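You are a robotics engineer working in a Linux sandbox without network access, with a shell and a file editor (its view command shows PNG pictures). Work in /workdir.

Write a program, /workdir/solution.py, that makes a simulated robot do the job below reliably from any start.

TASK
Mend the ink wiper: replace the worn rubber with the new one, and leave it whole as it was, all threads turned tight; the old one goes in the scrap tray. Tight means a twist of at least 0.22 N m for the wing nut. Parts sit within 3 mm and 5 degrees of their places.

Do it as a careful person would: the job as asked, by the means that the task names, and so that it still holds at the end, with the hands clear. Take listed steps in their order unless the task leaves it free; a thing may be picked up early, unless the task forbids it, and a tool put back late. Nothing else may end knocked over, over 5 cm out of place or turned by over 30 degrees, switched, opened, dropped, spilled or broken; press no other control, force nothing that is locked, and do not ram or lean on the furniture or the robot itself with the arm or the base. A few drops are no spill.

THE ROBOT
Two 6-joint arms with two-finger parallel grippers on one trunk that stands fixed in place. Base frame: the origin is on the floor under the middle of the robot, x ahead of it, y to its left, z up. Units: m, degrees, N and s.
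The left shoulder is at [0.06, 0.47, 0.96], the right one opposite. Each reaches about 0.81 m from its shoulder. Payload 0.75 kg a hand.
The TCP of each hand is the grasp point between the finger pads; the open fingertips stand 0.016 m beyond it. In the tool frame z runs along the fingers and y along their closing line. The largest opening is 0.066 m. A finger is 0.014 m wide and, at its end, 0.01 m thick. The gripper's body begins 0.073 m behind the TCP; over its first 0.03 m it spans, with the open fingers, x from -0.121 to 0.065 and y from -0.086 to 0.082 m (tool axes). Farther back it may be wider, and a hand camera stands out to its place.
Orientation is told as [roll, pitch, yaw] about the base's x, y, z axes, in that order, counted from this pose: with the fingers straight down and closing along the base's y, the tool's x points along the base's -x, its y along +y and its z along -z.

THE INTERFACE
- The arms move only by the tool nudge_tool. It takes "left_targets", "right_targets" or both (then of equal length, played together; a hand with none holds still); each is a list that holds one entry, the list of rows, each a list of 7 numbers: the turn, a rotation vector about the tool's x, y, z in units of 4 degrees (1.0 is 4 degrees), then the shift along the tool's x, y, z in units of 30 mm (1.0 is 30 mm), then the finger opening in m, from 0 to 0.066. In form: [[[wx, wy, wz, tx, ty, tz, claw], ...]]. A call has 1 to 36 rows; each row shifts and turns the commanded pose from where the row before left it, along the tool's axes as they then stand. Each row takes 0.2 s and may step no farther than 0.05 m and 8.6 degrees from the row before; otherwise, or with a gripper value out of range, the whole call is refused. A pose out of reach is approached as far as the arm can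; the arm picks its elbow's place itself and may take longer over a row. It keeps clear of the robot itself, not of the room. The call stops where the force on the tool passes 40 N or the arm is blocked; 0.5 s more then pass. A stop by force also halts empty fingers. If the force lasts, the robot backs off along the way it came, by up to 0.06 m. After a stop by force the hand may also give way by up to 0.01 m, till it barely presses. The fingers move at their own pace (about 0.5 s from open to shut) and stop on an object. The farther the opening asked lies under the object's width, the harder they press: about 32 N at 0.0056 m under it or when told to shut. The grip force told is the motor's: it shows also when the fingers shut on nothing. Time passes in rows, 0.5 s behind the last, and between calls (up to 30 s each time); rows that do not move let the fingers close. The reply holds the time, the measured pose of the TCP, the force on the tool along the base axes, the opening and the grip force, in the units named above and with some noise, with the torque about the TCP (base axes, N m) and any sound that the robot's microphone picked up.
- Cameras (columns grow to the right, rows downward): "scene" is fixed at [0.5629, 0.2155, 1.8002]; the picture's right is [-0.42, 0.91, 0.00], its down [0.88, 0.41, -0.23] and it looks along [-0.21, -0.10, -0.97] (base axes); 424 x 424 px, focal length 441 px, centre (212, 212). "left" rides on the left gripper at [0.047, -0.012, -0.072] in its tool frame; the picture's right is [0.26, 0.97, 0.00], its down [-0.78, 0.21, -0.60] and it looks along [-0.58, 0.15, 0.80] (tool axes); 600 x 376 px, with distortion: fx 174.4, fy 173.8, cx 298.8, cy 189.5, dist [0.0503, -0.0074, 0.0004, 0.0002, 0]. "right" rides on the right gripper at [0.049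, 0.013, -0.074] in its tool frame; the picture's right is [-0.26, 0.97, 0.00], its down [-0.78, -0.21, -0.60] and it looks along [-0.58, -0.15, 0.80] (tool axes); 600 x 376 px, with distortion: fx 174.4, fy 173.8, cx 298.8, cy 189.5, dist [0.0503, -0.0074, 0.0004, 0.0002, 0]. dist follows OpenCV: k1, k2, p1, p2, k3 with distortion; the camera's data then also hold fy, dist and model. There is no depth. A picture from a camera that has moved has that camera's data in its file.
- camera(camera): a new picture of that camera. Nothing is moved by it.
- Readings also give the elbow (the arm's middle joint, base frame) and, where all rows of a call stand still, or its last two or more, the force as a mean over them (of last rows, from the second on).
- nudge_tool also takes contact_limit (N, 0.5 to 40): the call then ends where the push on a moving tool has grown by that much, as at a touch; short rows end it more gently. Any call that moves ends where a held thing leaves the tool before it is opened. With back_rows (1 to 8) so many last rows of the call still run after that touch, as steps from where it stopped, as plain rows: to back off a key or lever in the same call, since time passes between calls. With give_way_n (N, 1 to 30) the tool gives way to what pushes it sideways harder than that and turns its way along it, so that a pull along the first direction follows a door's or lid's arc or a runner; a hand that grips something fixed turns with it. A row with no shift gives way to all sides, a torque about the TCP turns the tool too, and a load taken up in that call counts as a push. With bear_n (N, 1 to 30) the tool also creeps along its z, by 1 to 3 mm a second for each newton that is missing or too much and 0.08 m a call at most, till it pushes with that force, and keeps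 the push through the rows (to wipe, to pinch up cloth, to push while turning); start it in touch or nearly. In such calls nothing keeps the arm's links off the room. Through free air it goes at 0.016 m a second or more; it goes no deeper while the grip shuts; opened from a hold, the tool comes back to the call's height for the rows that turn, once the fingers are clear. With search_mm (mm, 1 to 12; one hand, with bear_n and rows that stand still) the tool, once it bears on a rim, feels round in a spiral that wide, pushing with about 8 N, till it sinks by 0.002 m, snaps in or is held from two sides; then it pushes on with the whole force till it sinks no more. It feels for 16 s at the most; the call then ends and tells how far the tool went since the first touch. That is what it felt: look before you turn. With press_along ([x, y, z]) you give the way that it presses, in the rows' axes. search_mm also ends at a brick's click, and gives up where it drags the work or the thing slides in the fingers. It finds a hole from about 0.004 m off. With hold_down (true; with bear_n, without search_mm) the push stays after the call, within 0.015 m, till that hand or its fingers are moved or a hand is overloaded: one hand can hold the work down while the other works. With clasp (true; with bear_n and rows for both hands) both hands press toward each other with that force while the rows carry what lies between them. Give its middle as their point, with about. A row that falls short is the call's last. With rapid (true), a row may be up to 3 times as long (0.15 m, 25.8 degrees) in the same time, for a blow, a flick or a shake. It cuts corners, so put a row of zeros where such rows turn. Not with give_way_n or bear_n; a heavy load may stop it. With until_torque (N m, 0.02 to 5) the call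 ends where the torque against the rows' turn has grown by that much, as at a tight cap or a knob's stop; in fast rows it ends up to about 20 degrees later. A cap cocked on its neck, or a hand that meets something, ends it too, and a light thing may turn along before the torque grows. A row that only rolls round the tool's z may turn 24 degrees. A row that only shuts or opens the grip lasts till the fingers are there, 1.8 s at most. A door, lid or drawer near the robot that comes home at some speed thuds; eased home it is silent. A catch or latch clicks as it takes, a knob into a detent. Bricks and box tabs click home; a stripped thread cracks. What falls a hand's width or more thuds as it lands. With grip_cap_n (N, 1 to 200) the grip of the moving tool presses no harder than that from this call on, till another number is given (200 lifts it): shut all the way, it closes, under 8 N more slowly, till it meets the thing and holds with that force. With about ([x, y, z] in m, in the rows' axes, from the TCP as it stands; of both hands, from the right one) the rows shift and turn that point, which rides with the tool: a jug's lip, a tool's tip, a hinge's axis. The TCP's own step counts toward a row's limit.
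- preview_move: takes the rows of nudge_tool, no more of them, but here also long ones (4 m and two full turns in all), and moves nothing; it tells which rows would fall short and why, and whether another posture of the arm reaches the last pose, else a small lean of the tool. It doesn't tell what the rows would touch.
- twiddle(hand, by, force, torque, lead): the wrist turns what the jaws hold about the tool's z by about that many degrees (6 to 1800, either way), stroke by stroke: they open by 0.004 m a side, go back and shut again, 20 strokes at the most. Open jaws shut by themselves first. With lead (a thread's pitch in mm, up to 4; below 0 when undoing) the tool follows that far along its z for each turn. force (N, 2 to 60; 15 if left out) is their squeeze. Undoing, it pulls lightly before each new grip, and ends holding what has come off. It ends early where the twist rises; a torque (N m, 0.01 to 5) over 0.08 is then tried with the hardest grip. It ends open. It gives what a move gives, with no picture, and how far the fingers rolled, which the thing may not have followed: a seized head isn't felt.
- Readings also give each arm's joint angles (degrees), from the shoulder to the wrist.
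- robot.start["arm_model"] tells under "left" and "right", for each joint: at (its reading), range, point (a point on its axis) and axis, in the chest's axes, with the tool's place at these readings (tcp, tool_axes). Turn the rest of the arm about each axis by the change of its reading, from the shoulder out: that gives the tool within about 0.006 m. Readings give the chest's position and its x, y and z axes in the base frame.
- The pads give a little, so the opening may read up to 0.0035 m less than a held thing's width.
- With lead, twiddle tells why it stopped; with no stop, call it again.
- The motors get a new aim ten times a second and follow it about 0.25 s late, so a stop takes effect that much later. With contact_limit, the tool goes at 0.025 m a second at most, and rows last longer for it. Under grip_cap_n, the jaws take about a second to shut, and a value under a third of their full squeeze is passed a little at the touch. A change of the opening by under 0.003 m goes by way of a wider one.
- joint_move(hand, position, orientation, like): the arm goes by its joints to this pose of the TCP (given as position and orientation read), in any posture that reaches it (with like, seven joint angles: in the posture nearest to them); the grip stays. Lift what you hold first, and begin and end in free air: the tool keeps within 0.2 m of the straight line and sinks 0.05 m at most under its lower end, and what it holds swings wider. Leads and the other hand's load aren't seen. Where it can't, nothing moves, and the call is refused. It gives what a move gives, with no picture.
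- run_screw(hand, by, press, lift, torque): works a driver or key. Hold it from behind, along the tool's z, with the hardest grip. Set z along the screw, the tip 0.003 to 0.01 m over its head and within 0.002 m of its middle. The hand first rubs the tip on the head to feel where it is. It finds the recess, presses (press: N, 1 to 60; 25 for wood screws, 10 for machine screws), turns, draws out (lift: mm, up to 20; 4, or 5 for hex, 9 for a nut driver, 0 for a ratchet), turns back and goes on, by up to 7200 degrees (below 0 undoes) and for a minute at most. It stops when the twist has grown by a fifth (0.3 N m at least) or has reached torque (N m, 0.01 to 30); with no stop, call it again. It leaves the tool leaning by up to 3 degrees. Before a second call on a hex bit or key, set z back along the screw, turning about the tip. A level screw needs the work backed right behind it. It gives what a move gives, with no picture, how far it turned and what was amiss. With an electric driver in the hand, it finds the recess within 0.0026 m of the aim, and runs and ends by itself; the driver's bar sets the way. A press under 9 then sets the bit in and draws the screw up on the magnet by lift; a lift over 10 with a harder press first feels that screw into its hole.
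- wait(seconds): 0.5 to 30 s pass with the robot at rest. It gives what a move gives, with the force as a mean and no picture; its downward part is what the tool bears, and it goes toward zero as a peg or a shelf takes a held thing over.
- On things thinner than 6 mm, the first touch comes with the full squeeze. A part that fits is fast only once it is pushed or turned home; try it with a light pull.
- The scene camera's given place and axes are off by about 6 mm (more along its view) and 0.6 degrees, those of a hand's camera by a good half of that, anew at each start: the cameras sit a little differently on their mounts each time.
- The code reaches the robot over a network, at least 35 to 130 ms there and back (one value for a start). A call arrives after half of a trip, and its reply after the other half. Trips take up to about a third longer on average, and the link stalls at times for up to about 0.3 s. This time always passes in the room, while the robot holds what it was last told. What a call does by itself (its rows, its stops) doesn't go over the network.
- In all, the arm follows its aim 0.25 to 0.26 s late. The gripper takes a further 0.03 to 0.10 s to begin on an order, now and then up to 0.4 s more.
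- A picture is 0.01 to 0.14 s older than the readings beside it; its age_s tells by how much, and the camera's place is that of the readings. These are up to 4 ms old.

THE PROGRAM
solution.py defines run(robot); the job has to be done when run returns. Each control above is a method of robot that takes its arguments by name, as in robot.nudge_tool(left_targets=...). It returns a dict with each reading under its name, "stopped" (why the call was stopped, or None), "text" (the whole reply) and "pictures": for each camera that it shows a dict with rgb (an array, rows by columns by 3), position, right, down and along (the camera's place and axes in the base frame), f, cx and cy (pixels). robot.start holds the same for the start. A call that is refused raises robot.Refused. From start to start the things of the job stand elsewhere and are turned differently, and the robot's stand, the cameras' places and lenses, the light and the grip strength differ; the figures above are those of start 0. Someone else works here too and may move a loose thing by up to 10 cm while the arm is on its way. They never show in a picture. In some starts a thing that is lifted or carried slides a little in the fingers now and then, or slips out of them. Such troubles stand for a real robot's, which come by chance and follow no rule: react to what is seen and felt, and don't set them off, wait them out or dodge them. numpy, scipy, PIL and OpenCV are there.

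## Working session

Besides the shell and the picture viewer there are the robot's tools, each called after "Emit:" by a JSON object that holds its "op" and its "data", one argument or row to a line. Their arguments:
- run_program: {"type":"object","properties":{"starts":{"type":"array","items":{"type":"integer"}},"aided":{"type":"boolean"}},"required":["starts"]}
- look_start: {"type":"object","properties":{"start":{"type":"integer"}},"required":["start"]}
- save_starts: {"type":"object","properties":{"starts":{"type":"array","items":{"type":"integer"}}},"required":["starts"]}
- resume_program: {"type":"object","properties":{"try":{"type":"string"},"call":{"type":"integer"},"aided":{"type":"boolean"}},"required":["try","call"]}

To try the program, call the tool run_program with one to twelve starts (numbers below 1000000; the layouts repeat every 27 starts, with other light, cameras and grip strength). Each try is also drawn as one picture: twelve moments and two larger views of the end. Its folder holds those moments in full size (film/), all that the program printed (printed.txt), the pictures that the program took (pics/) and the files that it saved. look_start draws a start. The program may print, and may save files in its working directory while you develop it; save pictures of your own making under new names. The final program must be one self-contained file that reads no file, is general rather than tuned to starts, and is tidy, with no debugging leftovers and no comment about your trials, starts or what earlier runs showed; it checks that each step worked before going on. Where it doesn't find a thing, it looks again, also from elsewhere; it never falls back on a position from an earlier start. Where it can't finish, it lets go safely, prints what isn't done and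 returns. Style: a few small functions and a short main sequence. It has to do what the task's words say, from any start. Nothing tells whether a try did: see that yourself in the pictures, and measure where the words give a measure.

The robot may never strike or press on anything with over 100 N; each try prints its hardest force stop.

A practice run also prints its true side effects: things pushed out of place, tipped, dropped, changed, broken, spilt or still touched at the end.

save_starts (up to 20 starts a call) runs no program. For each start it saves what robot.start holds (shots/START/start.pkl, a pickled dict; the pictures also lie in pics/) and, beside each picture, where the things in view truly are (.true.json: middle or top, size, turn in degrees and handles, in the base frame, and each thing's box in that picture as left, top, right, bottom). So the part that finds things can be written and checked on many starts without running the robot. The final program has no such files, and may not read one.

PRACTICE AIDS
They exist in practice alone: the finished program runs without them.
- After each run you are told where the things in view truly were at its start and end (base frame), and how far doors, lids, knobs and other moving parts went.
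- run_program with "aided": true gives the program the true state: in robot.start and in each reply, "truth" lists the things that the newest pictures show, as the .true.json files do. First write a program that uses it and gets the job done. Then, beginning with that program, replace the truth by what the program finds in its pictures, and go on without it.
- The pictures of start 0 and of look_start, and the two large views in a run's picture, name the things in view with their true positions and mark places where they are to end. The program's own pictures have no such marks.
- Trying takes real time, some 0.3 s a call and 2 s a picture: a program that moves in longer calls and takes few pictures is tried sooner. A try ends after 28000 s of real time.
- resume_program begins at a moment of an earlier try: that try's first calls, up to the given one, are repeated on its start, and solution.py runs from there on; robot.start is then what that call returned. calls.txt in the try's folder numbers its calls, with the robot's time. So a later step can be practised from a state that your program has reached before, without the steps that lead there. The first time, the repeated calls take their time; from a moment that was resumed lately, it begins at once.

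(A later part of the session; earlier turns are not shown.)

```bash
cd /workdir/dev; cat p4_bench.py p5_plan.py
```

```text
# ---------------------------------------------------------------- grips

Grip = namedtuple('Grip', 'pose width cost')  # the pose is the tool's, in the frame of what it holds
WINGS, AROUND = .0335, .046  # across a nut's wing tips, and the opening that passes round them
SLACK = .012  # how much wider than a thing the fingers open round it


def strip_grip(box, along, lean, flip, cant, rise):
    """A grip across a strip: so far toward the camera's side, leaning that way, and canted sideways."""
    height = .0008 + rise + .005 * abs(np.sin(np.radians(lean))) - extent(box, cant)[1] / 2
    pose = shift(*np.add(*box[:2]) / 2) @ turn('xz', (cant, flip)) @ shift(-along, 0, height) @ turn('y', -lean)
    cost = 20 * abs(along - .01) + abs(lean) / 25 + abs(cant) / 4 + 200 * rise
    return Grip(pose @ DOWN @ shift(-.003, 0, -TIP), extent(box, 0)[0], cost)


def strip_grips(box, places=(.01, -.005, .025, -.02, .04, -.035, .055, -.05), steepest=35):
    """The grips on a strip, the two plain ones first; each with its canted forms."""
    forms = list(product(sorted(range(-steepest, steepest + 1, 7), key=abs), (0, .003)))
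    return [[strip_grip(box, *basic, *form) for form in forms]
            for basic in product(places, (0, 10, 20, 28, -12), (0, 180))]


NUT_GRIPS = [[Grip(shift(z=.015) @ turn('z', flip) @ turn('y', -lean) @ shift(z=.007) @ DOWN, WINGS, lean / 25)]
             for lean in (0, 14, 28) for flip in (90, -90)]
HANDLE_GRIPS = sum(strip_grips(HANDLE[3]._replace(low=(-.09, .031, BED + .001)), (.01, -.005), 14), [])
CLAMPED_GRIPS = sum(strip_grips(placed(BAR, z=BED + THICK)[0], (.01, -.005), 14), [])


def hand_points(opening):
    """Points on the underside of the hand, in the tool frame."""
    rows = (((-2, 8), (0, 2), 16), ((-6, 10), (0, 6), 7), ((-12, 13), (0, 14), -11),
            ((0, 11), (22, 34, 46), -13), ((18, -20), (16, 46), -24))
    finger = [(x, y, z) for xs, ys, z in rows for x in xs for y in ys]
    return np.vstack([*both_fingers(finger, opening), list(product((-.121, .065), (-.086, .086), [-.073]))])


# ---------------------------------------------------------------- the bench: what lies where, and where there is room

MAP, MAP_HALF, MAP_GRAIN = shift(.5, 0, BENCH), (.32, .6), .002
WHOLE_BENCH = .24, .5
NEAR, FAR, FARTHEST = (.025, 12), (.14, 180), (.28, 180)  # how far and by how many degrees a thing is sought


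def footprint(boxes, margin=0):
    """Points all over the ground that a body covers."""
    low, high = np.min([b.low for b in boxes], 0) - margin, np.max([b.high for b in boxes], 0) + margin
    return np.array(list(product(*(np.linspace(a, b, int((b - a) / .01) + 2) for a, b in zip(low[:2], high[:2])), [0])))


def spread(poses, points):
    """The same points in each of many poses."""
    return points @ np.swapaxes(poses[..., :3, :3], -1, -2) + poses[..., None, :3, 3]


def cells(points):
    return np.round((points[..., :2] - MAP[:2, 3] + MAP_HALF) / MAP_GRAIN).astype(np.int32)


def under(image, points):
    """What a map holds under these points."""
    column, row = np.moveaxis(np.clip(cells(points), 0, np.subtract(image.shape[::-1], 1)), -1, 0)
    return image[row, column]


def relief(bodies, margin):
    """A map of the heights of these bodies, each widened by a margin."""
    image = np.full([int(2 * h / MAP_GRAIN + 1.5) for h in MAP_HALF[::-1]], BENCH)
    tops = [apply(pose, list(product((x0 - margin, x1 + margin), (y0 - margin, y1 + margin), [z1])))
            for boxes, pose in bodies for (x0, y0, _), (x1, y1, z1), *_ in boxes]
    for top in sorted(tops, key=lambda corners: corners[:, 2].max()):
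        cv2.fillConvexPoly(image, cv2.convexHull(cells(top)), top[:, 2].max())
    return image


class Part:
    """A thing on the bench; one with a seat belongs there on the handle."""

    def __init__(self, name, boxes, weight=0, seat=None, mounted=False):
        self.name, self.boxes, self.weight, self.seat, self.mounted = name, boxes, weight, seat, mounted
        self.grips = [] if seat is None else NUT_GRIPS if boxes is NUT else strip_grips(boxes[0])
        self.leeway = FAIR if seat is None else UNSURE
        # The share at which a fit will do, and that at which it leaves no doubt.
        self.fair, self.plain = (.5, .7) if seat is None else (.35, .45) if boxes is NUT else (.5, .88)
        self.pose, self.lost = None, not mounted and boxes is not BOARD


class Bench:
    """All that is known of the things on the bench."""

    def __init__(self):
        self.wiper = Part('wiper', HANDLE, 4)
        self.worn = Part('worn rubber', WORN, .8, shift(z=BED), True)
        self.new = Part('new rubber', NEW, .8, shift(z=BED))
        self.bar = Part('clamp bar', BAR, 1, shift(z=BED + THICK), True)
        self.nuts = [Part('wing nut', NUT, 0, shift(x, 0, SEATED), True) for x in (-STUD, STUD)]
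        self.tray, self.board = Part('scrap tray', TRAY), Part('spares board', BOARD)
        self.parts = [self.wiper, self.tray, self.new, self.board, self.worn, self.bar, *self.nuts]
        self.clutter, self.edge = None, None

    def shape(self, part, *but):
        """A thing's boxes; the wiper's are those of the handle with all that is on it."""
        on_it = [p for p in self.parts if p.mounted and part is self.wiper and p not in but]
        return part.boxes + [box for p in on_it for box in placed(p.boxes, *p.seat[:3, 3])]

    def place(self, part):
        return self.wiper.pose @ part.seat if part.mounted else part.pose

    def bodies(self, *but):
        return [(self.shape(p, *but), p.pose) for p in self.parts if not (p.pose is None or p.mounted or p in but)]

    def seek(self, view, part, reach, swing, grain=.002, height=None):
        """Where a thing shows best in a picture, near its last known pose if it has one; and how well."""
        plane = shift(.45, 0, BENCH + .012 * (part is self.new))
        if part.pose is not None:
            plane = flat(part.pose, height or part.pose[2, 3])
        pose, match = search(view, self.shape(part), plane, reach, swing if part is self.wiper else min(swing, 92), grain)
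        return right_way_round(view, pose) if part.boxes is NEW else pose, match

    def update(self, view, parts):
        """Bring these things' poses up to date from a wide picture; return those that it does not show."""
        missing = []
        for part in parts:
            still = 0 if part.pose is None else self.seek(view, part, .016, 4)[1]
            if still < .6:
                pose, match = self.seek(view, part, WHOLE_BENCH if part.pose is None else .2, 180, .004)
                if match > max(still + .2, .35):
                    part.pose, part.lost = pose, False
                    part.pose = self.seek(view, part, .008, 4)[0]
                elif still < .3:
                    missing.append(part)
        return missing

    def find_board(self, view):
        """The board shows only by its ridges, which may be hidden; it is likeliest to lie under the new rubber."""
        found = []
        for plane, reach, likely in ((shift(*self.new.pose[:2, 3], BENCH), .13, .15), (MAP, WHOLE_BENCH, 0)):
            pose, match = search(view, BOARD, search(view, BOARD, plane, reach, 92, .004)[0], .008, 4)
            found.append((match + likely, pose))
        return max(found, key=lambda pair: pair[0])[1]

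    def refit(self, view, part, pose, others, leeway):
        if part.boxes is NUT:
            return fit_nut(view, pose, .004, 20, others)
        return fit_edges(view, self.shape(part), pose, others, leeway)

    def locate(self, view, part, others, leeway, ranges=(NEAR,)):
        """The best fit of a thing in a near picture; it is sought in ever wider ranges till one leaves no doubt."""
        best, least = Fit(part.pose, 0, 0), 20 if leeway is SURE else 40
        heights = [BENCH] if part.seat is None else [part.pose[2, 3], BENCH, BENCH + .008, BENCH + .018, BENCH + .027]
        for (reach, swing), height in product(ranges, heights):
            if part.boxes is NUT:
                fit = fit_nut(view, flat(part.pose, height), reach, 90, others)
                fits = [fit] if np.abs(under(relief(others, 0), apply(fit.pose, RING * .008)) - height).min() < .003 else []
            else:
                found = self.seek(view, part, reach, swing, min(reach / 70 + .0016, .004), height)[0]
                guesses = [part.pose, found]
                if part.seat is not None:
                    guesses += [found @ turn('x', 16), found @ turn('x', -16)]
                    guesses += leaning(view, part.boxes, found) if height == BENCH + .018 else []
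                fits = [self.refit(view, part, guess, others, leeway) for guess in guesses]
            best = max([best, *(fit for fit in fits if fit.count > least)], key=lambda fit: fit.share * fit.count)
            if best.share > part.plain:
                break
        return best

    def relate(self, view, part):
        """Find the wiper or the tray afresh if a loose part lies by it, and see whether that part is on its seat."""
        for base in (self.wiper, self.tray):
            if gap(base.pose, part.pose) < .11:
                seen, share, _ = self.locate(view, base, self.bodies(base), FAIR)
                if share > base.fair:
                    base.pose = flat(seen, BENCH)
                    part.pose = base.pose @ inv(seen) @ part.pose
        seat = self.wiper.pose @ part.seat
        if part.boxes is not NUT:
            part.mounted = near(part.pose, seat, .003, 5)
        elif gap(flat(part.pose, 0), flat(seat, 0)) < .007:
            part.mounted, part.seat = True, flat(part.seat, FREE)

    def chart(self, view):
        """Mark what is neither bare bench nor a known thing; the things as first found tell how near the bench comes."""
        if self.board.pose is None:
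            self.board.pose = self.find_board(view)
            self.edge = min(apply(p.pose, footprint(p.boxes))[:, 0].min() for p in (self.wiper, self.tray, self.board))
        rgb, known = plan(view, MAP, MAP_HALF, MAP_GRAIN)
        level = rgb.mean(-1)
        tint = rgb / (level[..., None] + 30)
        odd = np.ptp(tint - np.median(tint[known], 0), axis=-1) > .2
        odd |= level < .6 * cv2.medianBlur(np.clip(level, 0, 255).astype(np.uint8), 41)
        self.clutter = ~known | ((cv2.blur(1. * odd, (5, 5)) > .35) & (relief(self.bodies(), .02) == BENCH))

    def apart(self, part, margin):
        """Whether a part lies off the wiper by this margin."""
        ground = relief([(self.shape(self.wiper, part), self.wiper.pose)], margin)
        return not part.mounted and under(ground, apply(part.pose, footprint(part.boxes))).max() == BENCH

    def scrapped(self):
        """Whether the worn rubber lies within the tray's walls."""
        points = apply(inv(self.tray.pose) @ self.place(self.worn), footprint(WORN))
        return (np.abs(points) < (.117, .057, .02)).all()

    def rests(self, part, poses, margin):
        """Those of these poses at which a part lies level and clear on the bench or the board, set down there."""
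        ground = relief(self.bodies(part), 0)
        ground[self.clutter | (relief(self.bodies(part, self.board), 0) > BENCH)] = np.nan
        base = spread(poses, footprint(part.boxes))[..., 0]
        poses = poses[(base.min(1) > self.edge - .01) & (base.mean(1) > self.edge + max(2 * margin, .008))]
        heights = under(ground, spread(poses, footprint(self.shape(part), margin)))
        poses[:, 2, 3] = heights[:, 0]
        return poses[(np.ptp(heights, axis=1) == 0) & (heights[:, 0] < BENCH + .01)]

    def spots(self, part, margin):
        """Free poses for a part all over the bench."""
        places = np.array([shift(x, y) for x in np.arange(self.edge, .68, .015) for y in np.arange(-.45, .55, .015)])
        middle = shift(*-footprint(part.boxes).mean(0))
        turns = range(0, 180, 45) if part.boxes is NUT else range(0, 360, 15)
        return np.vstack([self.rests(part, places @ turn('z', a) @ middle, margin) for a in turns])

    def hindrances(self, part, margin):
        """The heights that the hand must keep over while it holds a part, with this margin round the other things."""
        nuts = [(NUT, self.wiper.pose @ nut.seat) for nut in self.nuts if margin > .005 and part is not self.wiper]
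        return relief(self.bodies(part) + nuts, margin) - (.004 if margin < .01 else .001)

    def at_wiper(self, part):
        """The same for work on the wiper itself, whose shape is known closely."""
        wiper = relief([(self.shape(self.wiper, part), self.wiper.pose)], .001)
        return np.maximum(relief(self.bodies(part, self.wiper), .005) - .004, np.where(wiper > BENCH, wiper - .001, 0))
# ---------------------------------------------------------------- choosing arms, grips and places

Leg = namedtuple('Leg', 'arm grip goal last')


def holds(arms, poses, grips, heights):
    """What each hold costs, by pose and by (arm, grip); infinite where the hand cannot be."""
    table = np.full((len(poses), len(arms), len(grips)), np.inf)
    for g, grip in enumerate(grips):
        tools = np.reshape(poses, (-1, 4, 4)) @ grip.pose
        efforts = np.transpose([arm.effort(tools) for arm in arms])
        rows = np.flatnonzero(np.isfinite(efforts).any(1))
        points = spread(tools[rows], hand_points(grip.width + SLACK))
        rows = rows[(points[..., 2] > under(heights, points)).all(1)]
        table[rows, :, g] = efforts[rows] + grip.cost / 2
    return table.reshape(len(poses), len(arms) * len(grips))


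def takes(bench, arms, part):
    """For each arm with each grip, what taking a part costs, and the grip's best form; it is canted only toward level."""
    here, forms = bench.place(part), sum(part.grips, [])
    heights = bench.at_wiper(part) if part.mounted else bench.hindrances(part, .003)
    base = apply(here, footprint(part.boxes))[:, 2]
    low = (heights < max(base.mean(), BENCH) - .001) & (relief([(HANDLE, bench.wiper.pose)], .003) == BENCH)
    heights[low] = np.minimum(heights[low], base.min() - .004)
    costs = holds(arms, [here], forms, heights).reshape(len(arms), -1)
    costs[:, [abs((here @ form.pose)[2, 1]) > abs(here[2, 1]) + .02 for form in forms]] = np.inf
    costs = costs.reshape(len(arms) * len(part.grips), -1)
    return costs.min(1), [(arm, grips[k]) for (arm, grips), k in zip(product(arms, part.grips), costs.argmin(1))]


def tray_goals(tray):
    """Poses at which the worn rubber may be let go in the tray, the lowest and most central first."""
    places = sorted(product((0, .012, -.012), (0, .007, -.007), (0, 6, -6), (0, 180)), key=lambda p: np.count_nonzero(p[:3]))
    return [tray @ shift(x, y, z) @ turn('z', a + b) @ shift(*-footprint(WORN).mean(0))
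            for z in (.008, .018, .028) for x, y, a, b in places]


def endings(bench, arms, part, grips):
    """Where a part is to end, and what it costs to bring it there with each arm and grip."""
    if part is bench.worn:
        goals = tray_goals(bench.tray.pose)
        return goals, holds(arms, goals, grips, bench.hindrances(part, .005)) + .02 * np.arange(len(goals))[:, None]
    goals = [bench.wiper.pose @ part.seat @ turn('z', a) for a in ((0, 90) if part.boxes is NUT else (0,))]
    costs = np.array([grip.cost for _ in arms for grip in grips])
    if part.boxes is NUT:
        costs[costs > .3] = np.inf
    return goals, holds(arms, goals, grips, bench.at_wiper(part)) + costs


def next_leg(bench, arms, part, park=False, room=.012):
    """The first leg of a part's cheapest way to its end, by free spots where the grip or the hand must change.

    With park, that leg ends on a spot out of the way. If a hand holds the part, it begins in that grip.
    """
    grips, spots = [forms[0] for forms in part.grips], bench.spots(part, room)
    holder = next((arm for arm in arms if arm.held is part), None)
    if park:
        spots = spots[np.linalg.norm(spots[:, :2, 3] - bench.place(part)[:2, 3], axis=1) > .06]
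    if holder:
        grips += [plain_grip(holder), present_grip(holder)]
        options, first = list(product(arms, grips)), np.full((len(arms), len(grips)), np.inf)
        first[arms.index(holder), -2:] = 15, 0
    else:
        first, options = takes(bench, arms, part)
    goals, ends = endings(bench, arms, part, grips)
    between = np.min([holds(arms, spots, grips, bench.hindrances(part, margin)) + cost
                      for margin, cost in ((.035, 0), (.02, .7), (.008, 2))], 0)
    detour = 2 + 2 * np.linalg.norm(spots[:, :3, 3] - bench.wiper.pose[:3, 3], axis=1) + 40 * (spots[:, 2, 3] - BENCH)
    to_go = ends.min(0)
    for _ in range(3):
        onward = (between + to_go).min(1, initial=np.inf) + detour
        to_go = np.minimum(to_go, (between + onward[:, None]).min(0, initial=np.inf))
    onward = (between + to_go).min(1, initial=np.inf) + detour
    if park:
        ends, onward = ends + np.inf, np.minimum(onward, 15 + detour) + 6 * np.maximum(.22 - np.abs(spots[:, 1, 3]), 0)
    total = np.vstack([ends, between + onward[:, None]]) + first.ravel()
    if not np.isfinite(total.min(initial=np.inf)):
        if room > .004:
            return next_leg(bench, arms, part, park, .004)
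        raise NoWay(f'there is no way to move the {part.name}')
    place, option = np.unravel_index(total.argmin(), total.shape)
    return Leg(*options[option], [*goals, *spots][place], place < len(goals))


def plain_grip(arm):
    """The uncanted grip that is most like the one that an arm has on its part."""
    pose = inv(arm.hold)
    grips = [forms[0] for forms in arm.held.grips] or HANDLE_GRIPS + CLAMPED_GRIPS
    return min(grips, key=lambda grip: gap(grip.pose, pose) + angle(grip.pose, pose) / 900)


def present_grip(arm):
    """The grip that an arm has on its part, set upright and no lower than planned; if it is canted, it costs more."""
    pose, like = inv(arm.hold), plain_grip(arm)
    cant = np.degrees(np.arctan(pose[2, 1] / pose[2, 2]))
    pose = shift(z=max(like.pose[2, 3] - pose[2, 3], 0)) @ pose @ turn('x', -cant)
    return Grip(pose, like.width, like.cost + 8 * (abs(cant) > 4.5))


def nut_effort(arm, nuts):
    """An arm's effort in turning nuts at these poses."""
    tools = shift(z=.025) @ nuts
    tools[..., :3, :3] = (turn('z', -45 * np.sign(arm.shoulder[1])) @ DOWN)[:3, :3]
    return arm.effort(tools)


def station_cost(bench, arms, parts, wipers):
    """How hard it is to work on these parts, the first above all, at these poses of the wiper.

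    Any arm may take a nut or the bar; a rubber is best taken by the arm on the side of where it goes or comes from.
    """
    costs = []
    for part in parts:
        side = {bench.worn: bench.tray, bench.new: bench.new}.get(part)
        hands = [min(arms, key=lambda arm: np.linalg.norm(arm.shoulder - side.pose[:3, 3]))] if side else arms
        if part.boxes is NUT:
            ways = [2 * nut_effort(arm, wipers @ part.seat) for arm in hands]
        else:
            ways = [arm.effort(wipers @ (part.seat @ grip.pose)) + grip.cost
                    for arm in hands for grip, *_ in part.grips if abs(grip.pose[0, 3]) < .02]
        costs.append(np.min(ways, 0))
    return costs[0] + np.minimum(costs[1:], 7).sum(0)


def wiper_leg(bench, arms, cost):
    """The short move of the wiper that is best by this cost of its pose, or None if it lies well enough."""
    wiper, steps, now = bench.wiper, np.arange(-.12, .121, .01), cost(bench.wiper.pose[None])[0]
    if now < 2.5:
        return None
    goals = np.array([shift(x, y) @ wiper.pose @ turn('z', a) for x, y, a in product(steps, steps, range(-56, 57, 8))])
    goals = bench.rests(wiper, goals, .006)
    goals = goals[goals[:, 2, 3] == BENCH]
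    grips = HANDLE_GRIPS + (CLAMPED_GRIPS if all(nut.mounted for nut in bench.nuts) else [])
    first = holds(arms, [wiper.pose], grips, bench.at_wiper(wiper))
    grips = [grips[g] for g in np.argsort(first.reshape(len(arms), -1), axis=1)[:, :12].ravel()]
    total = holds(arms, [wiper.pose], grips, bench.at_wiper(wiper))
    total = total + holds(arms, goals, grips, bench.hindrances(wiper, .005))
    loose = [(part.boxes, part.pose) for part in (bench.new, bench.bar, *bench.nuts) if not part.mounted]
    crowded = under(relief(loose, .03), spread(goals, footprint(bench.shape(wiper)))).max(1) > BENCH
    way = [10 * gap(goal, wiper.pose) + angle(goal, wiper.pose) / 90 for goal in goals]
    total = total / 2 + (cost(goals) + way + 3 * crowded)[:, None]
    if total.min(initial=np.inf) + 2 >= now:
        return None
    place, option = np.unravel_index(total.argmin(), total.shape)
    return Leg(*list(product(arms, grips))[option], goals[place], True)
```

```bash
cd /workdir/dev; cat p6_job.py
```

```text
# ---------------------------------------------------------------- looking at things and moving them


class Hands:
    """The two arms at the bench."""

    def __init__(self, robot):
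        self.robot, self.bench = robot, Bench()
        self.arms = [Arm(robot, side) for side in ('left', 'right')]

    @property
    def holder(self):
        return next((arm for arm in self.arms if arm.held), None)

    def holds(self, part):
        return any(arm.held is part for arm in self.arms)

    def retire(self, *but):
        """Take the empty hands out of the way."""
        for arm in self.arms:
            if not arm.held and (arm.adrift or not (arm in but or arm.stowed)):
                arm.stow()

    def survey(self, *sought):
        """Look over the bench for these things and for lost ones; for what does not show, look with the hands too."""
        bench = self.bench
        self.retire()
        view = View(self.robot.camera(camera='scene')['pictures']['scene'])
        missing = bench.update(view, [p for p in bench.parts if (p.lost or p in sought) and p.boxes is not NUT])
        for across, arm in product((.15, .38), self.arms):
            if missing and not self.holder:
                self.retire(arm)
                arm.go(arm.rolled(shift(.32, across * np.sign(arm.shoulder[1]), BENCH + .2) @ DOWN, 0), OPEN)
                missing = bench.update(arm.look(), missing)
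        for part in missing:
            if part.pose is None:
                raise Trouble(f'the {part.name} was not found')
        bench.chart(view)

    def overlook(self, arm, part, roll=0):
        """Bring a hand to where its camera has a good view of a thing."""
        self.retire(arm)
        pose = arm.rolled(shift(*part.pose[:3, 3]) @ DOWN, roll) @ shift(x=.02)
        arm.travel(arm.toward(pose, BENCH + .11), OPEN)

    def true_up(self, wiper):
        """Find where each hand's camera sits, and make the arms' readings agree with the scene camera at the wiper."""
        known = wiper.pose
        for arm in self.arms:
            self.overlook(arm, wiper)
            arm.calibrate()
            fit = self.bench.locate(arm.look(), wiper, self.bench.bodies(wiper), UNSURE, [(.06, 16)])
            wiper.lost = fit.share < wiper.fair
            if wiper.lost:
                raise Trouble(f'the {arm.side} hand does not see the wiper')
            arm.anchor(fit.pose, known)
        self.survey(wiper)
        if wiper.pose is not known:
            raise Trouble('the wiper has been moved')

    def others(self, arm, part):
        """What may hide a part from a hand's camera."""
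        others = self.bench.bodies(part, arm.held)
        if arm.held and arm.held is not part:
            others.append((HELD_NUT if arm.held.boxes is NUT else self.bench.shape(arm.held), arm.pose @ arm.hold))
        return others

    def accept(self, arm, part, pose):
        """Note where a hand's camera shows a thing; the wiper also tells the arm what is level."""
        if part.seat is None and angle(pose, flat(pose, BENCH)) < 8:
            pose = arm.level(pose) if part is self.bench.wiper else flat(pose, BENCH)
        part.pose = pose

    def inspect(self, arm, part, leeway=None):
        """From where a hand is, find exactly a thing that is near where it was, or the wiper if it is on it."""
        view, part = arm.look(), self.bench.wiper if part.mounted else part
        fit = self.bench.locate(view, part, self.others(arm, part), leeway or part.leeway)
        if fit.share < part.fair:
            raise Trouble(f'the {part.name} is not where it was')
        self.accept(arm, part, fit.pose)
        view.pose = arm.pose @ arm.mount
        return view

    def examine(self, part):
        """Go and look for a thing, or the wiper if it is on it; from more sides if it is hard to make out."""
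        bench = self.bench
        part = bench.wiper if part.mounted else part
        arm = min(self.arms, key=lambda a: gap(shift(*a.shoulder), part.pose) + .2 * (a.stowed and part is not bench.tray))
        views, poses, others = [], [], bench.bodies(part)
        for roll in (0, 85, -85):
            self.overlook(arm, part, roll)
            views.append(arm.look())
            pose, share, _ = bench.locate(views[-1], part, others, part.leeway, (NEAR, FAR, FARTHEST)[:2 + part.lost])
            poses.append(pose)
            if share > part.plain:
                break
        else:
            shares = [np.median([bench.refit(view, part, pose, others, FAIR).share for view in views]) for pose in poses]
            pose, share = poses[np.argmax(shares)], max(shares)
        part.lost = share < part.fair
        if part.lost:
            raise Trouble(f'the {part.name} was not found')
        self.accept(arm, part, pose)
        if part.seat is not None:
            bench.relate(views[-1], part)

    def regard(self, arm, view):
        """See how the held part lies in the fingers."""
        part, guess = arm.held, arm.pose @ arm.hold
        guesses = [guess]
        if part.boxes is not NUT:
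            guesses += [arm.pose @ inv(plain_grip(arm).pose), guess @ shift(.008), guess @ shift(-.008)]
        fits = (self.bench.refit(view, part, pose, self.others(arm, part), IN_GRIP) for pose in guesses)
        fit = max(fits, key=lambda f: f.share * f.count)
        if fit.share > .45:
            arm.hold = inv(arm.pose) @ fit.pose
        elif part.boxes is not NUT or arm.width < WINGS - .005:
            raise Trouble(f'the {part.name} does not sit in the fingers as it should')

    def close_on(self, arm, part, width):
        """Shut the fingers on a part and check by their opening that they have it."""
        hold = inv(arm.pose) @ self.bench.place(part)
        arm.grip(0)
        if not .8 * width - .003 < arm.width < width + .003:
            raise Trouble(f'the fingers did not close on the {part.name}')
        arm.held, arm.hold = part, hold

    def let_go(self, arm):
        """Open the fingers from what they hold, and rise from it."""
        part = arm.held
        part.pose = arm.pose @ arm.hold
        arm.grip(min(arm.width + SLACK + .002, OPEN))
        arm.creep(shift(z=.016) @ arm.pose, .004)
        arm.go(arm.toward(arm.pose, arm.pose[2, 3] + .045), pace=.02)

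    def take(self, arm, part, grip):
        """Pick a part up in this grip; give up if it turns out to lie quite otherwise than was planned for."""
        self.retire(arm)
        planned = self.bench.place(part)
        for height in (.06, .022):
            target = self.bench.place(part) @ grip.pose
            arm.travel(arm.toward(target, target[2, 3] + height), min(grip.width + SLACK, OPEN))
            self.inspect(arm, part)
            if not near(planned, self.bench.place(part), .03, 20):
                return
        target = self.bench.place(part) @ grip.pose
        arm.centre(target)
        for side in (0, .004, -.004):
            if side:
                arm.creep(shift(z=.004) @ arm.pose)
                arm.centre(target @ shift(y=side))
            if not arm.alight(target @ shift(y=side)):
                break
        else:
            raise Trouble(f'the fingers met something over the {part.name}')
        if part.seat is not None and part.boxes is not NUT:
            arm.creep(shift(z=-.003) @ target @ shift(y=side), .002)  # a strip is thin: grip it as deep as may be
        self.close_on(arm, part, grip.width)
        arm.hold = shift(y=side) @ arm.hold
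        self.lift(arm, STUD_TOP - part.seat[2, 3] + .006 if part.mounted else .01)

    def lift(self, arm, height):
        """Draw the held part straight up, then look at how it lies in the fingers."""
        part = arm.held
        part.mounted, part.pose = False, self.bench.place(part)
        arm.creep(shift(z=height) @ arm.pose)
        self.regard(arm, arm.look())

    def lay(self, arm, goal):
        """Set the held part down at a pose: on the bench by touch, in the tray from just over its floor."""
        part, walled = arm.held, gap(goal, self.bench.tray.pose) < .05
        target = goal @ present_grip(arm).pose
        arm.travel(arm.toward(target, target[2, 3] + (.04 if walled else .012)))
        if not (arm.creep(target if walled else shift(z=-.014) @ target) or walled):
            raise Trouble(f'nothing is there to bear the {part.name}')
        over = apply(arm.pose @ arm.hold, footprint(part.boxes))[:, 2].min() - goal[2, 3]
        if over > (.006 if part.boxes is NUT else .012):
            raise Trouble(f'the {part.name} met something on its way down')
        self.let_go(arm)
        part.pose = goal

    def hover(self, arm, goal, leeway=SURE):
        """Bring the held part to a pose over the wiper, look at both from there, and centre it."""
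        wiper = self.bench.wiper
        target = wiper.pose @ goal @ inv(arm.hold)
        if leeway is not SURE:
            arm.travel(arm.toward(target, target[2, 3]))
        elif not near(arm.pose, target, .015, 3):
            arm.go(shift(z=.006) @ target, pace=.012)
        elif arm.creep(arm.aim(wiper.pose @ goal), .004):
            return
        self.regard(arm, self.inspect(arm, wiper, leeway))
        if leeway is SURE:
            arm.centre(arm.aim(wiper.pose @ goal))

    def seat(self, arm):
        """Slip the held strip over the studs and down to its seat; as it hides the wiper, look first from beside it."""
        part, wiper = arm.held, self.bench.wiper
        for _ in range(2):
            self.hover(arm, shift(0, -.045, STUD_TOP + .02), FAIR)
        self.hover(arm, shift(z=STUD_TOP + .008))
        for x, y in np.array([(0, 0), (0, 0), (1, 0), (-1, 0), (0, 1), (0, -1), (2, 0), (-2, 0)]) / 1000:
            self.hover(arm, shift(x, y, STUD_TOP + .003))
            if self.slip_on(arm, wiper.pose @ shift(x, y) @ part.seat):
                return self.let_go(arm)
        raise Trouble(f'the {part.name} does not go over the studs')

    def slip_on(self, arm, seat):
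        """Lower the held strip to its seat, and tell whether it got there; ease it off the handle's shoulder if need be."""
        low = seat[2, 3] + max(.004, .002 - apply(inv(arm.hold), (0, 0, TIP))[2])  # the fingertips may land first
        for forward in (0, .0015, .003):
            if forward:
                arm.creep(arm.aim(flat(seat, height + .003) @ shift(y=-forward)))
            arm.creep(arm.aim(seat @ shift(0, -forward, -.003)), .002)
            height = (arm.pose @ arm.hold)[2, 3]
            if not low < height < BENCH + STUD_TOP - .006:
                break
        return height < low

    def shift_wiper(self, cost):
        """Carry the wiper to where this cost of its pose is low, if it does not lie well enough."""
        wiper = self.bench.wiper
        for _ in range(4):
            if not wiper_leg(self.bench, self.arms, cost):
                return
            self.examine(wiper)
            if leg := wiper_leg(self.bench, self.arms, cost):
                self.take(leg.arm, wiper, leg.grip)
            if self.holds(wiper):
                way = np.array([blend(wiper.pose, leg.goal, k / 8) for k in range(1, 8)])
                if len(self.bench.rests(wiper, way, 0)) == len(way):
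                    leg.arm.go(shift(z=.012) @ leg.goal @ inv(leg.arm.hold), pace=.012)
                self.lay(leg.arm, leg.goal)
```

```bash
cd /workdir/dev; cat p7_nuts.py p8_main.py
```

```text
# ---------------------------------------------------------------- the wing nuts


class Threads(Hands):
    """The hands' work on the wing nuts."""

    def size_up(self, arm, nut, doubt, leeway):
        """See how a nut on its stud points and how high it stands; within the doubt, the counted height holds."""
        view, bench = self.inspect(arm, nut, leeway), self.bench
        fit = fit_nut(view, bench.place(nut), 0, 90, bench.bodies(nut), free=(2, 5))
        if fit.share < .3:
            nut.pose, nut.mounted = flat(fit.pose, BENCH), False
            raise Trouble('a wing nut is not on its stud')
        seat = inv(bench.wiper.pose) @ fit.pose
        height = np.clip(nut.seat[2, 3], seat[2, 3] - doubt, seat[2, 3] + doubt)
        nut.seat = flat(seat, max(height, SEATED))

    def over_nut(self, arm, nut, sense, across=0):
        """The tool's pose on a nut's wings that leaves the most roll in this sense; +1 undoes."""
        poses = [self.bench.place(nut) @ turn('z', across) @ grip.pose for grip, in NUT_GRIPS[:2]]
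        return min((p for p in poses if abs(arm.roll_for(p)) < ROLL - 3), key=lambda p: sense * arm.roll_for(p))

    def approach(self, nut, sense, across=0):
        """Bring the open fingers of the better arm to just over a nut on its stud."""
        self.examine(nut)
        arm = min(self.arms, key=lambda a: nut_effort(a, self.bench.place(nut)))
        if np.isinf(nut_effort(arm, self.bench.place(nut))):
            raise NoWay('a wing nut is out of reach')
        self.retire(arm)
        target = arm.rolled(self.over_nut(arm, nut, sense), 0)
        for height in (.045, .024):
            arm.travel(arm.toward(target, target[2, 3] + height), AROUND, target[2, 3] + height)
            self.size_up(arm, nut, .002, FAIR)
            target = self.over_nut(arm, nut, sense, across)
        arm.centre(target)
        return arm

    def stroke(self, arm, nut, sense, look, **options):
        """Grip a nut by its wing tips and give it up to half a turn; tell whether the torque limit ended that."""
        arm.face(self.over_nut(arm, nut, sense), AROUND)
        if look:
            self.size_up(arm, nut, .001, SURE)
            if angle(arm.pose, self.over_nut(arm, nut, sense)) > 20:
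                arm.face(self.over_nut(arm, nut, sense), AROUND)
        if arm.alight(self.over_nut(arm, nut, sense), .0008):
            raise Trouble('the fingers met something over a wing nut')
        self.close_on(arm, nut, WINGS)
        return self.wind(arm, nut, np.clip(arm.roll + 180 * sense, -160, 160), **options)

    def wind(self, arm, nut, end, **options):
        """Roll the held nut on its thread, pressing the wiper down, and keep count of its height."""
        start = arm.roll
        arm.press(10 if nut.seat[2, 3] < FREE - .002 else 5)
        stopped = arm.spin(end, 0, **options)
        nut.seat = shift(z=PITCH * (arm.roll - start) / 360) @ nut.seat @ turn('z', arm.roll - start)
        arm.hold = inv(arm.pose) @ self.bench.place(nut)
        return stopped

    def comes_off(self, arm, nut):
        """Try whether the held nut lifts off its stud; if the wiper comes along, set it down again."""
        arm.press(0)
        arm.creep(shift(z=.008) @ arm.pose)
        view, wiper = arm.look(), self.bench.wiper
        nut.pose, nut.mounted = arm.pose @ arm.hold, False
        seen, share, _ = self.bench.locate(view, wiper, self.others(arm, wiper), UNSURE)
        nut.mounted = share < wiper.fair or (inv(seen) @ nut.pose)[2, 3] < FREE + .004
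        if nut.mounted:
            arm.creep(shift(z=-.008) @ arm.pose)
        return not nut.mounted

    def unscrew(self, nut):
        """Turn a nut till it comes off in the fingers."""
        arm = self.approach(nut, 1)
        for count in range(30):
            self.stroke(arm, nut, 1, count % 3 == 1 or nut.seat[2, 3] > FREE - .0012)
            if (nut.seat[2, 3] > FREE - .0003 or count > 15) and self.comes_off(arm, nut):
                return self.lift(arm, .006)
            arm.grip(AROUND)
        raise Trouble('a wing nut does not come off')

    def perch(self, arm, stud):
        """Set the held nut on its stud, and tell whether it rests there; that also shows how high it is held."""
        wiper = self.bench.wiper
        self.hover(arm, shift(z=.035) @ stud, FAIR)
        self.hover(arm, shift(z=.012) @ stud)
        for _ in range(4):
            self.hover(arm, shift(z=.005) @ stud)
            touched = arm.creep(arm.aim(wiper.pose @ stud @ shift(z=-.006)), .002)
            error = BENCH + STUD_TOP - (arm.pose @ arm.hold)[2, 3]
            if not touched or abs(error) > .005:
                return False
            arm.hold = arm.hold @ shift(z=error)
            self.regard(arm, self.inspect(arm, wiper, SURE))
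            if np.abs((inv(wiper.pose @ stud) @ arm.pose @ arm.hold)[:2, 3]).max() < .001:
                break
        return True

    def start_nut(self, arm):
        """Give the held nut a first long turn on its stud and pull at it; unless it holds, lay it down for a new grip."""
        nut, wiper = arm.held, self.bench.wiper
        stud = shift(nut.seat[0, 3], 0, FREE)
        tools = (inv(wiper.pose) @ arm.rolled(wiper.pose @ stud @ inv(arm.hold), roll) for roll in (150, 110, 70))
        tool = next(t for t in tools if t[0, 0] * np.sign(stud[0, 3]) > -.8)  # its camera sees the wiper's end
        stud = stud @ turn('z', heading(tool @ arm.hold))
        if self.perch(arm, stud):
            nut.seat, nut.mounted = stud, True
            self.wind(arm, nut, -160, pace=12)
            if not self.comes_off(arm, nut):
                return self.let_go(arm)
        arm.creep(shift(z=.008) @ arm.pose)
        nut.pose = arm.pose @ arm.hold
        self.lay(arm, next_leg(self.bench, self.arms, nut, True).goal)

    def run_down(self, nut):
        """Turn a nut down its stud till it meets the bar."""
        arm, stopped = self.approach(nut, -1), False
        for count in range(24):
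            low = SEATED + (.0035 if stopped else .002)
            late = nut.seat[2, 3] < SEATED + .0017
            stopped = self.stroke(arm, nut, -1, count % 2 == 0, pace=7 if late else 22, until_torque=.12)
            arm.grip(AROUND)
            if stopped and nut.seat[2, 3] < low:
                return arm.creep(shift(z=.016) @ arm.pose, .004)
            if count > 5 and nut.seat[2, 3] > FREE - .0016:
                break
        raise Trouble('a wing nut does not run down its thread')

    def tighten(self, nut):
        """Grip a nut across its wings, lean on its hub, and turn till the wrist's give shows ample torque."""
        nut.seat = flat(nut.seat, SEATED)
        arm = self.approach(nut, -1, 90)
        target = self.over_nut(arm, nut, -1, 90)
        arm.grip(.01)
        arm.creep(target, .002)
        self.close_on(arm, nut, .005)
        arm.press(17)
        for _ in range(30):
            arm.send([arm.command - np.radians([0, 0, 0, 0, 0, 2])])
            if arm.roll - np.degrees(arm.command[5]) > 2.4:
                break
        else:
            raise Trouble('a wing nut does not get tight')
        arm.spin(np.degrees(arm.command[5]) - 8, 0, pace=3)
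        self.let_go(arm)
# ---------------------------------------------------------------- the repair


class Job(Threads):
    """The steps of the repair; each may be begun again after a mishap."""

    def bring(self, part, done, park=False):
        """Move a part toward its end, or with park out of the way, leg by leg till it is seen to be done."""
        for _ in range(9):
            if not self.holds(part):
                self.examine(part)
                if done():
                    return
                if part.boxes is NUT and part.mounted:
                    self.unscrew(part)
                else:
                    leg = next_leg(self.bench, self.arms, part, park)
                    self.take(leg.arm, part, leg.grip)
            if self.holds(part):
                leg = next_leg(self.bench, self.arms, part, park)
                if leg.last and part is not self.bench.worn:
                    (self.start_nut if part.boxes is NUT else self.seat)(leg.arm)
                else:
                    self.lay(leg.arm, leg.goal)
        raise Trouble(f'the {part.name} does not get to its place')

    def put_by(self, part):
        self.bring(part, lambda: self.bench.apart(part, .02 if part is self.bench.new else .004), park=True)

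    def throw_out(self, part):
        if not self.holder:
            self.examine(self.bench.tray)
        self.bring(part, self.bench.scrapped)

    def remove(self, part):
        """Throw a part out; while other parts are in the way of that, put it by."""
        try:
            self.throw_out(part)
        except NoWay:
            self.put_by(part)

    def fit(self, part):
        self.bring(part, lambda: part.mounted)

    def fasten(self, nut):
        if nut.mounted and nut.seat[2, 3] > SEATED + .002:
            self.unscrew(nut)
        if not nut.mounted:
            self.fit(nut)
        self.run_down(nut)
        self.tighten(nut)

    def make_room(self, part, rank):
        """Lay aside another loose part: of those near this one or near the middle of the bench, the one of this rank."""
        bench, places = self.bench, (self.bench.place(part), shift(self.bench.edge + .07, 0, BENCH))
        loose = [p for p in (bench.new, bench.bar, *bench.nuts) if not p.mounted and p is not part]
        if loose:
            other = sorted(loose, key=lambda p: min(gap(p.pose, place) for place in places))[rank % len(loose)]
            old = other.pose
            self.bring(other, lambda: gap(other.pose, old) > .05, park=True)

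    def free_hands(self):
        """After a mishap, open the fingers unless they still carry something, and raise them."""
        for arm in self.arms:
            if arm.held and not arm.held.mounted:
                arm.held.pose = flat(arm.pose @ arm.hold, BENCH)
            if not arm.held or arm.held.mounted or arm.width < .015:
                arm.grip(arm.opening or min(max(arm.width + SLACK, .02), OPEN))
            if arm.pose[2, 3] < CRUISE - .01:
                arm.creep(shift(z=.024) @ arm.pose, .004)
                arm.go(arm.toward(arm.pose, max(CRUISE, arm.pose[2, 3])), pace=.015)

    def set_down(self):
        """Lay down what a hand still carries."""
        if arm := self.holder:
            part = arm.held
            self.lay(arm, part.pose if part.seat is None else next_leg(self.bench, self.arms, part, True).goal)

    def lower(self):
        """As a last resort, let what a hand still carries down where it is."""
        if arm := self.holder:
            arm.creep(shift(z=BENCH + TIP - arm.pose[2, 3]) @ arm.pose)
            self.let_go(arm)

    def persist(self, step, part, cost=None):
        """Do a step on a part after a fresh look and with the wiper at hand; after a mishap, begin it again."""
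        blocked = 0
        for attempt in range(10):
            try:
                if attempt:
                    self.free_hands()
                    if attempt % 2 == 0 or not self.holds(part):
                        self.set_down()
                self.survey()
                if blocked and not self.holder:
                    self.make_room(part, blocked - 1)
                if cost and not self.holder:
                    self.shift_wiper(cost)
                step(part)
                for arm in self.arms:
                    arm.snags.clear()
                return
            except (Trouble, self.robot.Refused) as trouble:
                print('Beginning again:', trouble)
                blocked = blocked + 1 if isinstance(trouble, NoWay) else 0
                for arm in self.arms:
                    arm.snags.append(arm.pose)
        raise Trouble(f'the work on the {part.name} keeps failing')

    def withdraw(self):
        """Let go of everything and take the hands away."""
        for action in (self.free_hands, self.set_down, self.lower, self.free_hands, self.retire):
            try:
                action()
            except (Trouble, self.robot.Refused) as trouble:
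                print('While withdrawing:', trouble)


def run(robot):
    job = Job(robot)
    bench, arms = job.bench, job.arms
    steps = [*((job.put_by, nut) for nut in bench.nuts), (job.put_by, bench.bar), (job.remove, bench.worn),
             (job.fit, bench.new), (job.fit, bench.bar), *((job.fasten, nut) for nut in bench.nuts),
             (job.throw_out, bench.worn)]
    try:
        job.persist(job.true_up, bench.wiper)
        home = bench.wiper.pose
        if not bench.apart(bench.new, .02):
            job.persist(job.put_by, bench.new)
        while steps:
            parts = list(dict.fromkeys(part for _, part in steps[:-1]))
            job.persist(*steps[0], parts and (lambda poses: station_cost(bench, arms, parts, poses)))
            steps.pop(0)
        job.persist(job.examine, bench.wiper, lambda poses: np.array([200 * gap(p, home) + angle(p, home) / 4 for p in poses]))
        print('The wiper is mended.')
    except (Trouble, robot.Refused) as trouble:
        print(f'Stopped: {trouble}. Not done:', ', '.join(f'{step.__name__} {part.name}' for step, part in steps))
    job.withdraw()
```

```bash
cd /workdir/dev; cat dbg.py z_chaos.py; cat mkdev.sh lg.sh; wc -l z_log.py; ls
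```

```text
import pickle,sys,glob,json
for f in ('p1_base.py','p2_vision.py','p2b_fingers.py','p2c_nut.py','p3_arm.py','p4_bench.py','p5_plan.py'): exec(open('/workdir/dev/'+f).read())
np.set_printoptions(suppress=True,linewidth=200,precision=2)
def toolpose(rep,h): return shift(*rep[h+'_position'])@turn('xyz',rep[h+'_orientation'])@DOWN
def overlay(view,bodies,sc=3,im=None,crop=True,pad=25):
    if im is None: im=cv2.resize(np.clip(view.rgb[:,:,::-1],0,255).astype(np.uint8),None,fx=sc,fy=sc,interpolation=cv2.INTER_CUBIC)
    al=[]
    for k,(boxes,pose) in enumerate(bodies):
        P,n,ch,alone=expected_edges(view,boxes,pose,[b for j,b in enumerate(bodies) if j!=k])
        P=P[:,:3]
        if not len(P): continue
        uv=view.pixels(apply(pose,P)); off,met=snap(view,uv,n,ch,2); al.append(uv)
        for q,m,o in zip(uv,met,off):
            cv2.circle(im,tuple(np.round(((q+.5)*sc-.5)*16).astype(int)),20,(255,0,0) if m and abs(o)<1 else (0,0,255) if m else (255,0,255),-1,cv2.LINE_AA,4)
    if crop and al:
        al=np.vstack(al); lo=np.maximum(al.min(0)-pad,0)*sc; hi=(al.max(0)+pad)*sc
        im=im[int(lo[1]):int(hi[1]),int(lo[0]):int(hi[0])]
    return im
def sheet(ims,cols,out='/workdir/dev/a.png',size=None):
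    if size: ims=[cv2.resize(i,None,fx=min(size/i.shape[0],size/i.shape[1]),fy=min(size/i.shape[0],size/i.shape[1]),interpolation=cv2.INTER_AREA) for i in ims]
    H=max(i.shape[0] for i in ims);W=max(i.shape[1] for i in ims)
    ims=[cv2.copyMakeBorder(i,0,H-i.shape[0],0,W-i.shape[1],0) for i in ims]
    while len(ims)%cols: ims.append(ims[0]*0)
    cv2.imwrite(out,np.vstack([np.hstack(ims[i:i+cols]) for i in range(0,len(ims),cols)]))
def six(T): return np.r_[T[:3,3]*1000,np.degrees(rotvec(T))]
def load(path):
    d=json.load(open(path[:-4]+'.json')); d['rgb']=cv2.imread(path)[:,:,::-1]; return View(d)
class Run:
    def __init__(s,d):
        s.d=d if d.startswith('/') else glob.glob('/workdir/runs/'+d+'*')[0]; s.S=pickle.load(open(s.d+'/shots.pkl','rb'))
        s.pics=sorted(glob.glob(s.d+'/pics/*_*.png'),key=lambda p:int(p.split('/')[-1].split('_')[0]))
    def view(r,s):
        own=[p for p in r.pics if p.endswith(s['side']+'.png') and not p.split('/')[-1].startswith('000')]
        v=load(own[[x['call'] for x in r.S if x['side']==s['side']].index(s['call'])]); v.pose=s['tool']@s['mount']; mask_fingers(v,s['tool'],s['width']); return v
    def at(r,c): return [x for x in r.S if x['call']==c][0]
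def BX(bs): return [Box(*b) for b in bs]
def iview(i):
    v=View.__new__(View); v.__dict__.update(i['view']); v.rgb=v.rgb.astype(np.float32); v.clear=v.clear.astype(np.float32); return v
# ---- practice only: let strips fall on purpose, to try the recovery
RNG=[None]; DROPS={}
_go=Arm.go
def go(self,target,opening=None,pace=.03):
    p=self.held
    if RNG[0] is None: RNG[0]=np.random.default_rng(int(abs(self.read[0,3])*1e6))
    if p and p.seat is not None and p.boxes is not NUT and J[0] and DROPS.get(p.name,0)<{'worn rubber':3,'new rubber':2,'clamp bar':1}[p.name]:
        b=J[0].bench; A,B=self.pose,target
        for part in RNG[0].permutation(np.linspace(.1,1,10)):
            P=blend(A,B,part); H=P@self.hold; pts=apply(H,footprint(p.boxes))
            over=np.mean(under(relief([(b.shape(b.wiper),b.wiper.pose),(TRAY[1:],b.tray.pose)],0),pts)>BENCH+.005)
            if H[2,3]>BENCH+.045 and over>.08 and pts[:,0].mean()>b.edge+.02 and RNG[0].random()<.12:
                DROPS[p.name]=DROPS.get(p.name,0)+1
                _go(self,P,None,pace); log('CHAOS drop',p.name,six(inv(b.wiper.pose)@self.pose@self.hold))
                hold=self.hold; self.grip(min(self.width+.006,OPEN)); self.grip(0); self.held,self.hold=p,hold; self.adrift=True
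                raise Trouble('dropped on purpose')
    _go(self,target,opening,pace)
Arm.go=go
#!/bin/bash
# usage: mkdev.sh [resume state file or -] [detail 0/1] [extra files]
cd /workdir/dev; r=${1:--}; [ "$r" = - ] && echo "RESUME=None" > z_cfg.py || echo "RESUME='/workdir/runs/$r'" > z_cfg.py; echo "DETAIL=${2:-0}" >> z_cfg.py
./mk.sh p1_base.py p2_vision.py p2b_fingers.py p2c_nut.py p3_arm.py p4_bench.py p5_plan.py p6_job.py p7_nuts.py p8_main.py z_cfg.py z_log.py "${@:3}"; python lint.py
#!/bin/bash
# usage: lg.sh run_start from to [width] [exclude-regex]
awk '{$1=$1};1' /workdir/runs/$1/log.txt | sed -E 's/ d\[[^]]*\]//; s/ b\[[^]]*\]//; s/ +/ /g; s/\[ /[/g; s/ \]/]/g; s/\.([] ])/\1/g' | sed -E "s#^(c?[0-9]+) c([0-9]+)#\1 c\2 #" | cut -d" " -f2- | awk -v a=$2 -v b=$3 '{c=substr($1,2)+0} c>=a && c<=b' | grep -vE "${5:-XXXX}" | cut -c1-${4:-150}
142 z_log.py
a.png
a1.png
an1.py
an10.py
an11.py
an12.py
an13.py
an14.py
an15.py
an16.py
an17.py
an18.py
an19.py
an2.py
an20.py
an21.py
an22.py
an23.py
an24.py
an25.py
an26.py
an27.py
an28.py
an29.py
an3.py
an30.py
an31.py
an32.py
an33.py
an34.py
an35.py
an36.py
an37.py
an38.py
an39.py
an4.py
an40.py
an41.py
an42.py
an43.py
an44.py
an45.py
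an46.py
an47.py
an48.py
an49.py
an5.py
an50.py
an51.py
an52.py
an53.py
an54.py
an55.py
an56.py
an57.py
an58.py
an59.py
an6.py
an60.py
an61.py
an62.py
an7.py
an8.py
an9.py
b.png
ch.sh
crop.py
dbg.py
e1.py
e10.py
e11.py
e12.py
e13.py
e14.py
e15.py
e16.py
e17.py
e2.py
e28.py
e3.py
e30.py
e31.py
e32.py
e33.py
e4.py
e5.py
e6.py
e7.py
e8.py
e9.py
e_common.py
f0.png
f2.png
f3.png
f5.png
fing.pkl
fing.py
kin.py
lay.pkl
lg.sh
lib0.py
lint.py
m0.png
m1.png
m2.png
mk.sh
mkdev.sh
mont.py
mounts.pkl
nutdata.pkl
o1.txt
o2.txt
old
p1_base.py
p2_vision.py
p2b_fingers.py
p2c_nut.py
p3_arm.py
p4_bench.py
p5_plan.py
p6_job.py
p7_nuts.py
p8_main.py
plansim.py
scenes.pkl
scn.py
show.py
show2.py
sim0.png
sim1.png
sim2.png
sim3.png
simhook.py
strips.pkl
sub.py
vis0.py
w10.pkl
w10b.pkl
z_cfg.py
z_chaos.py
z_log.py
z_stop.py
```

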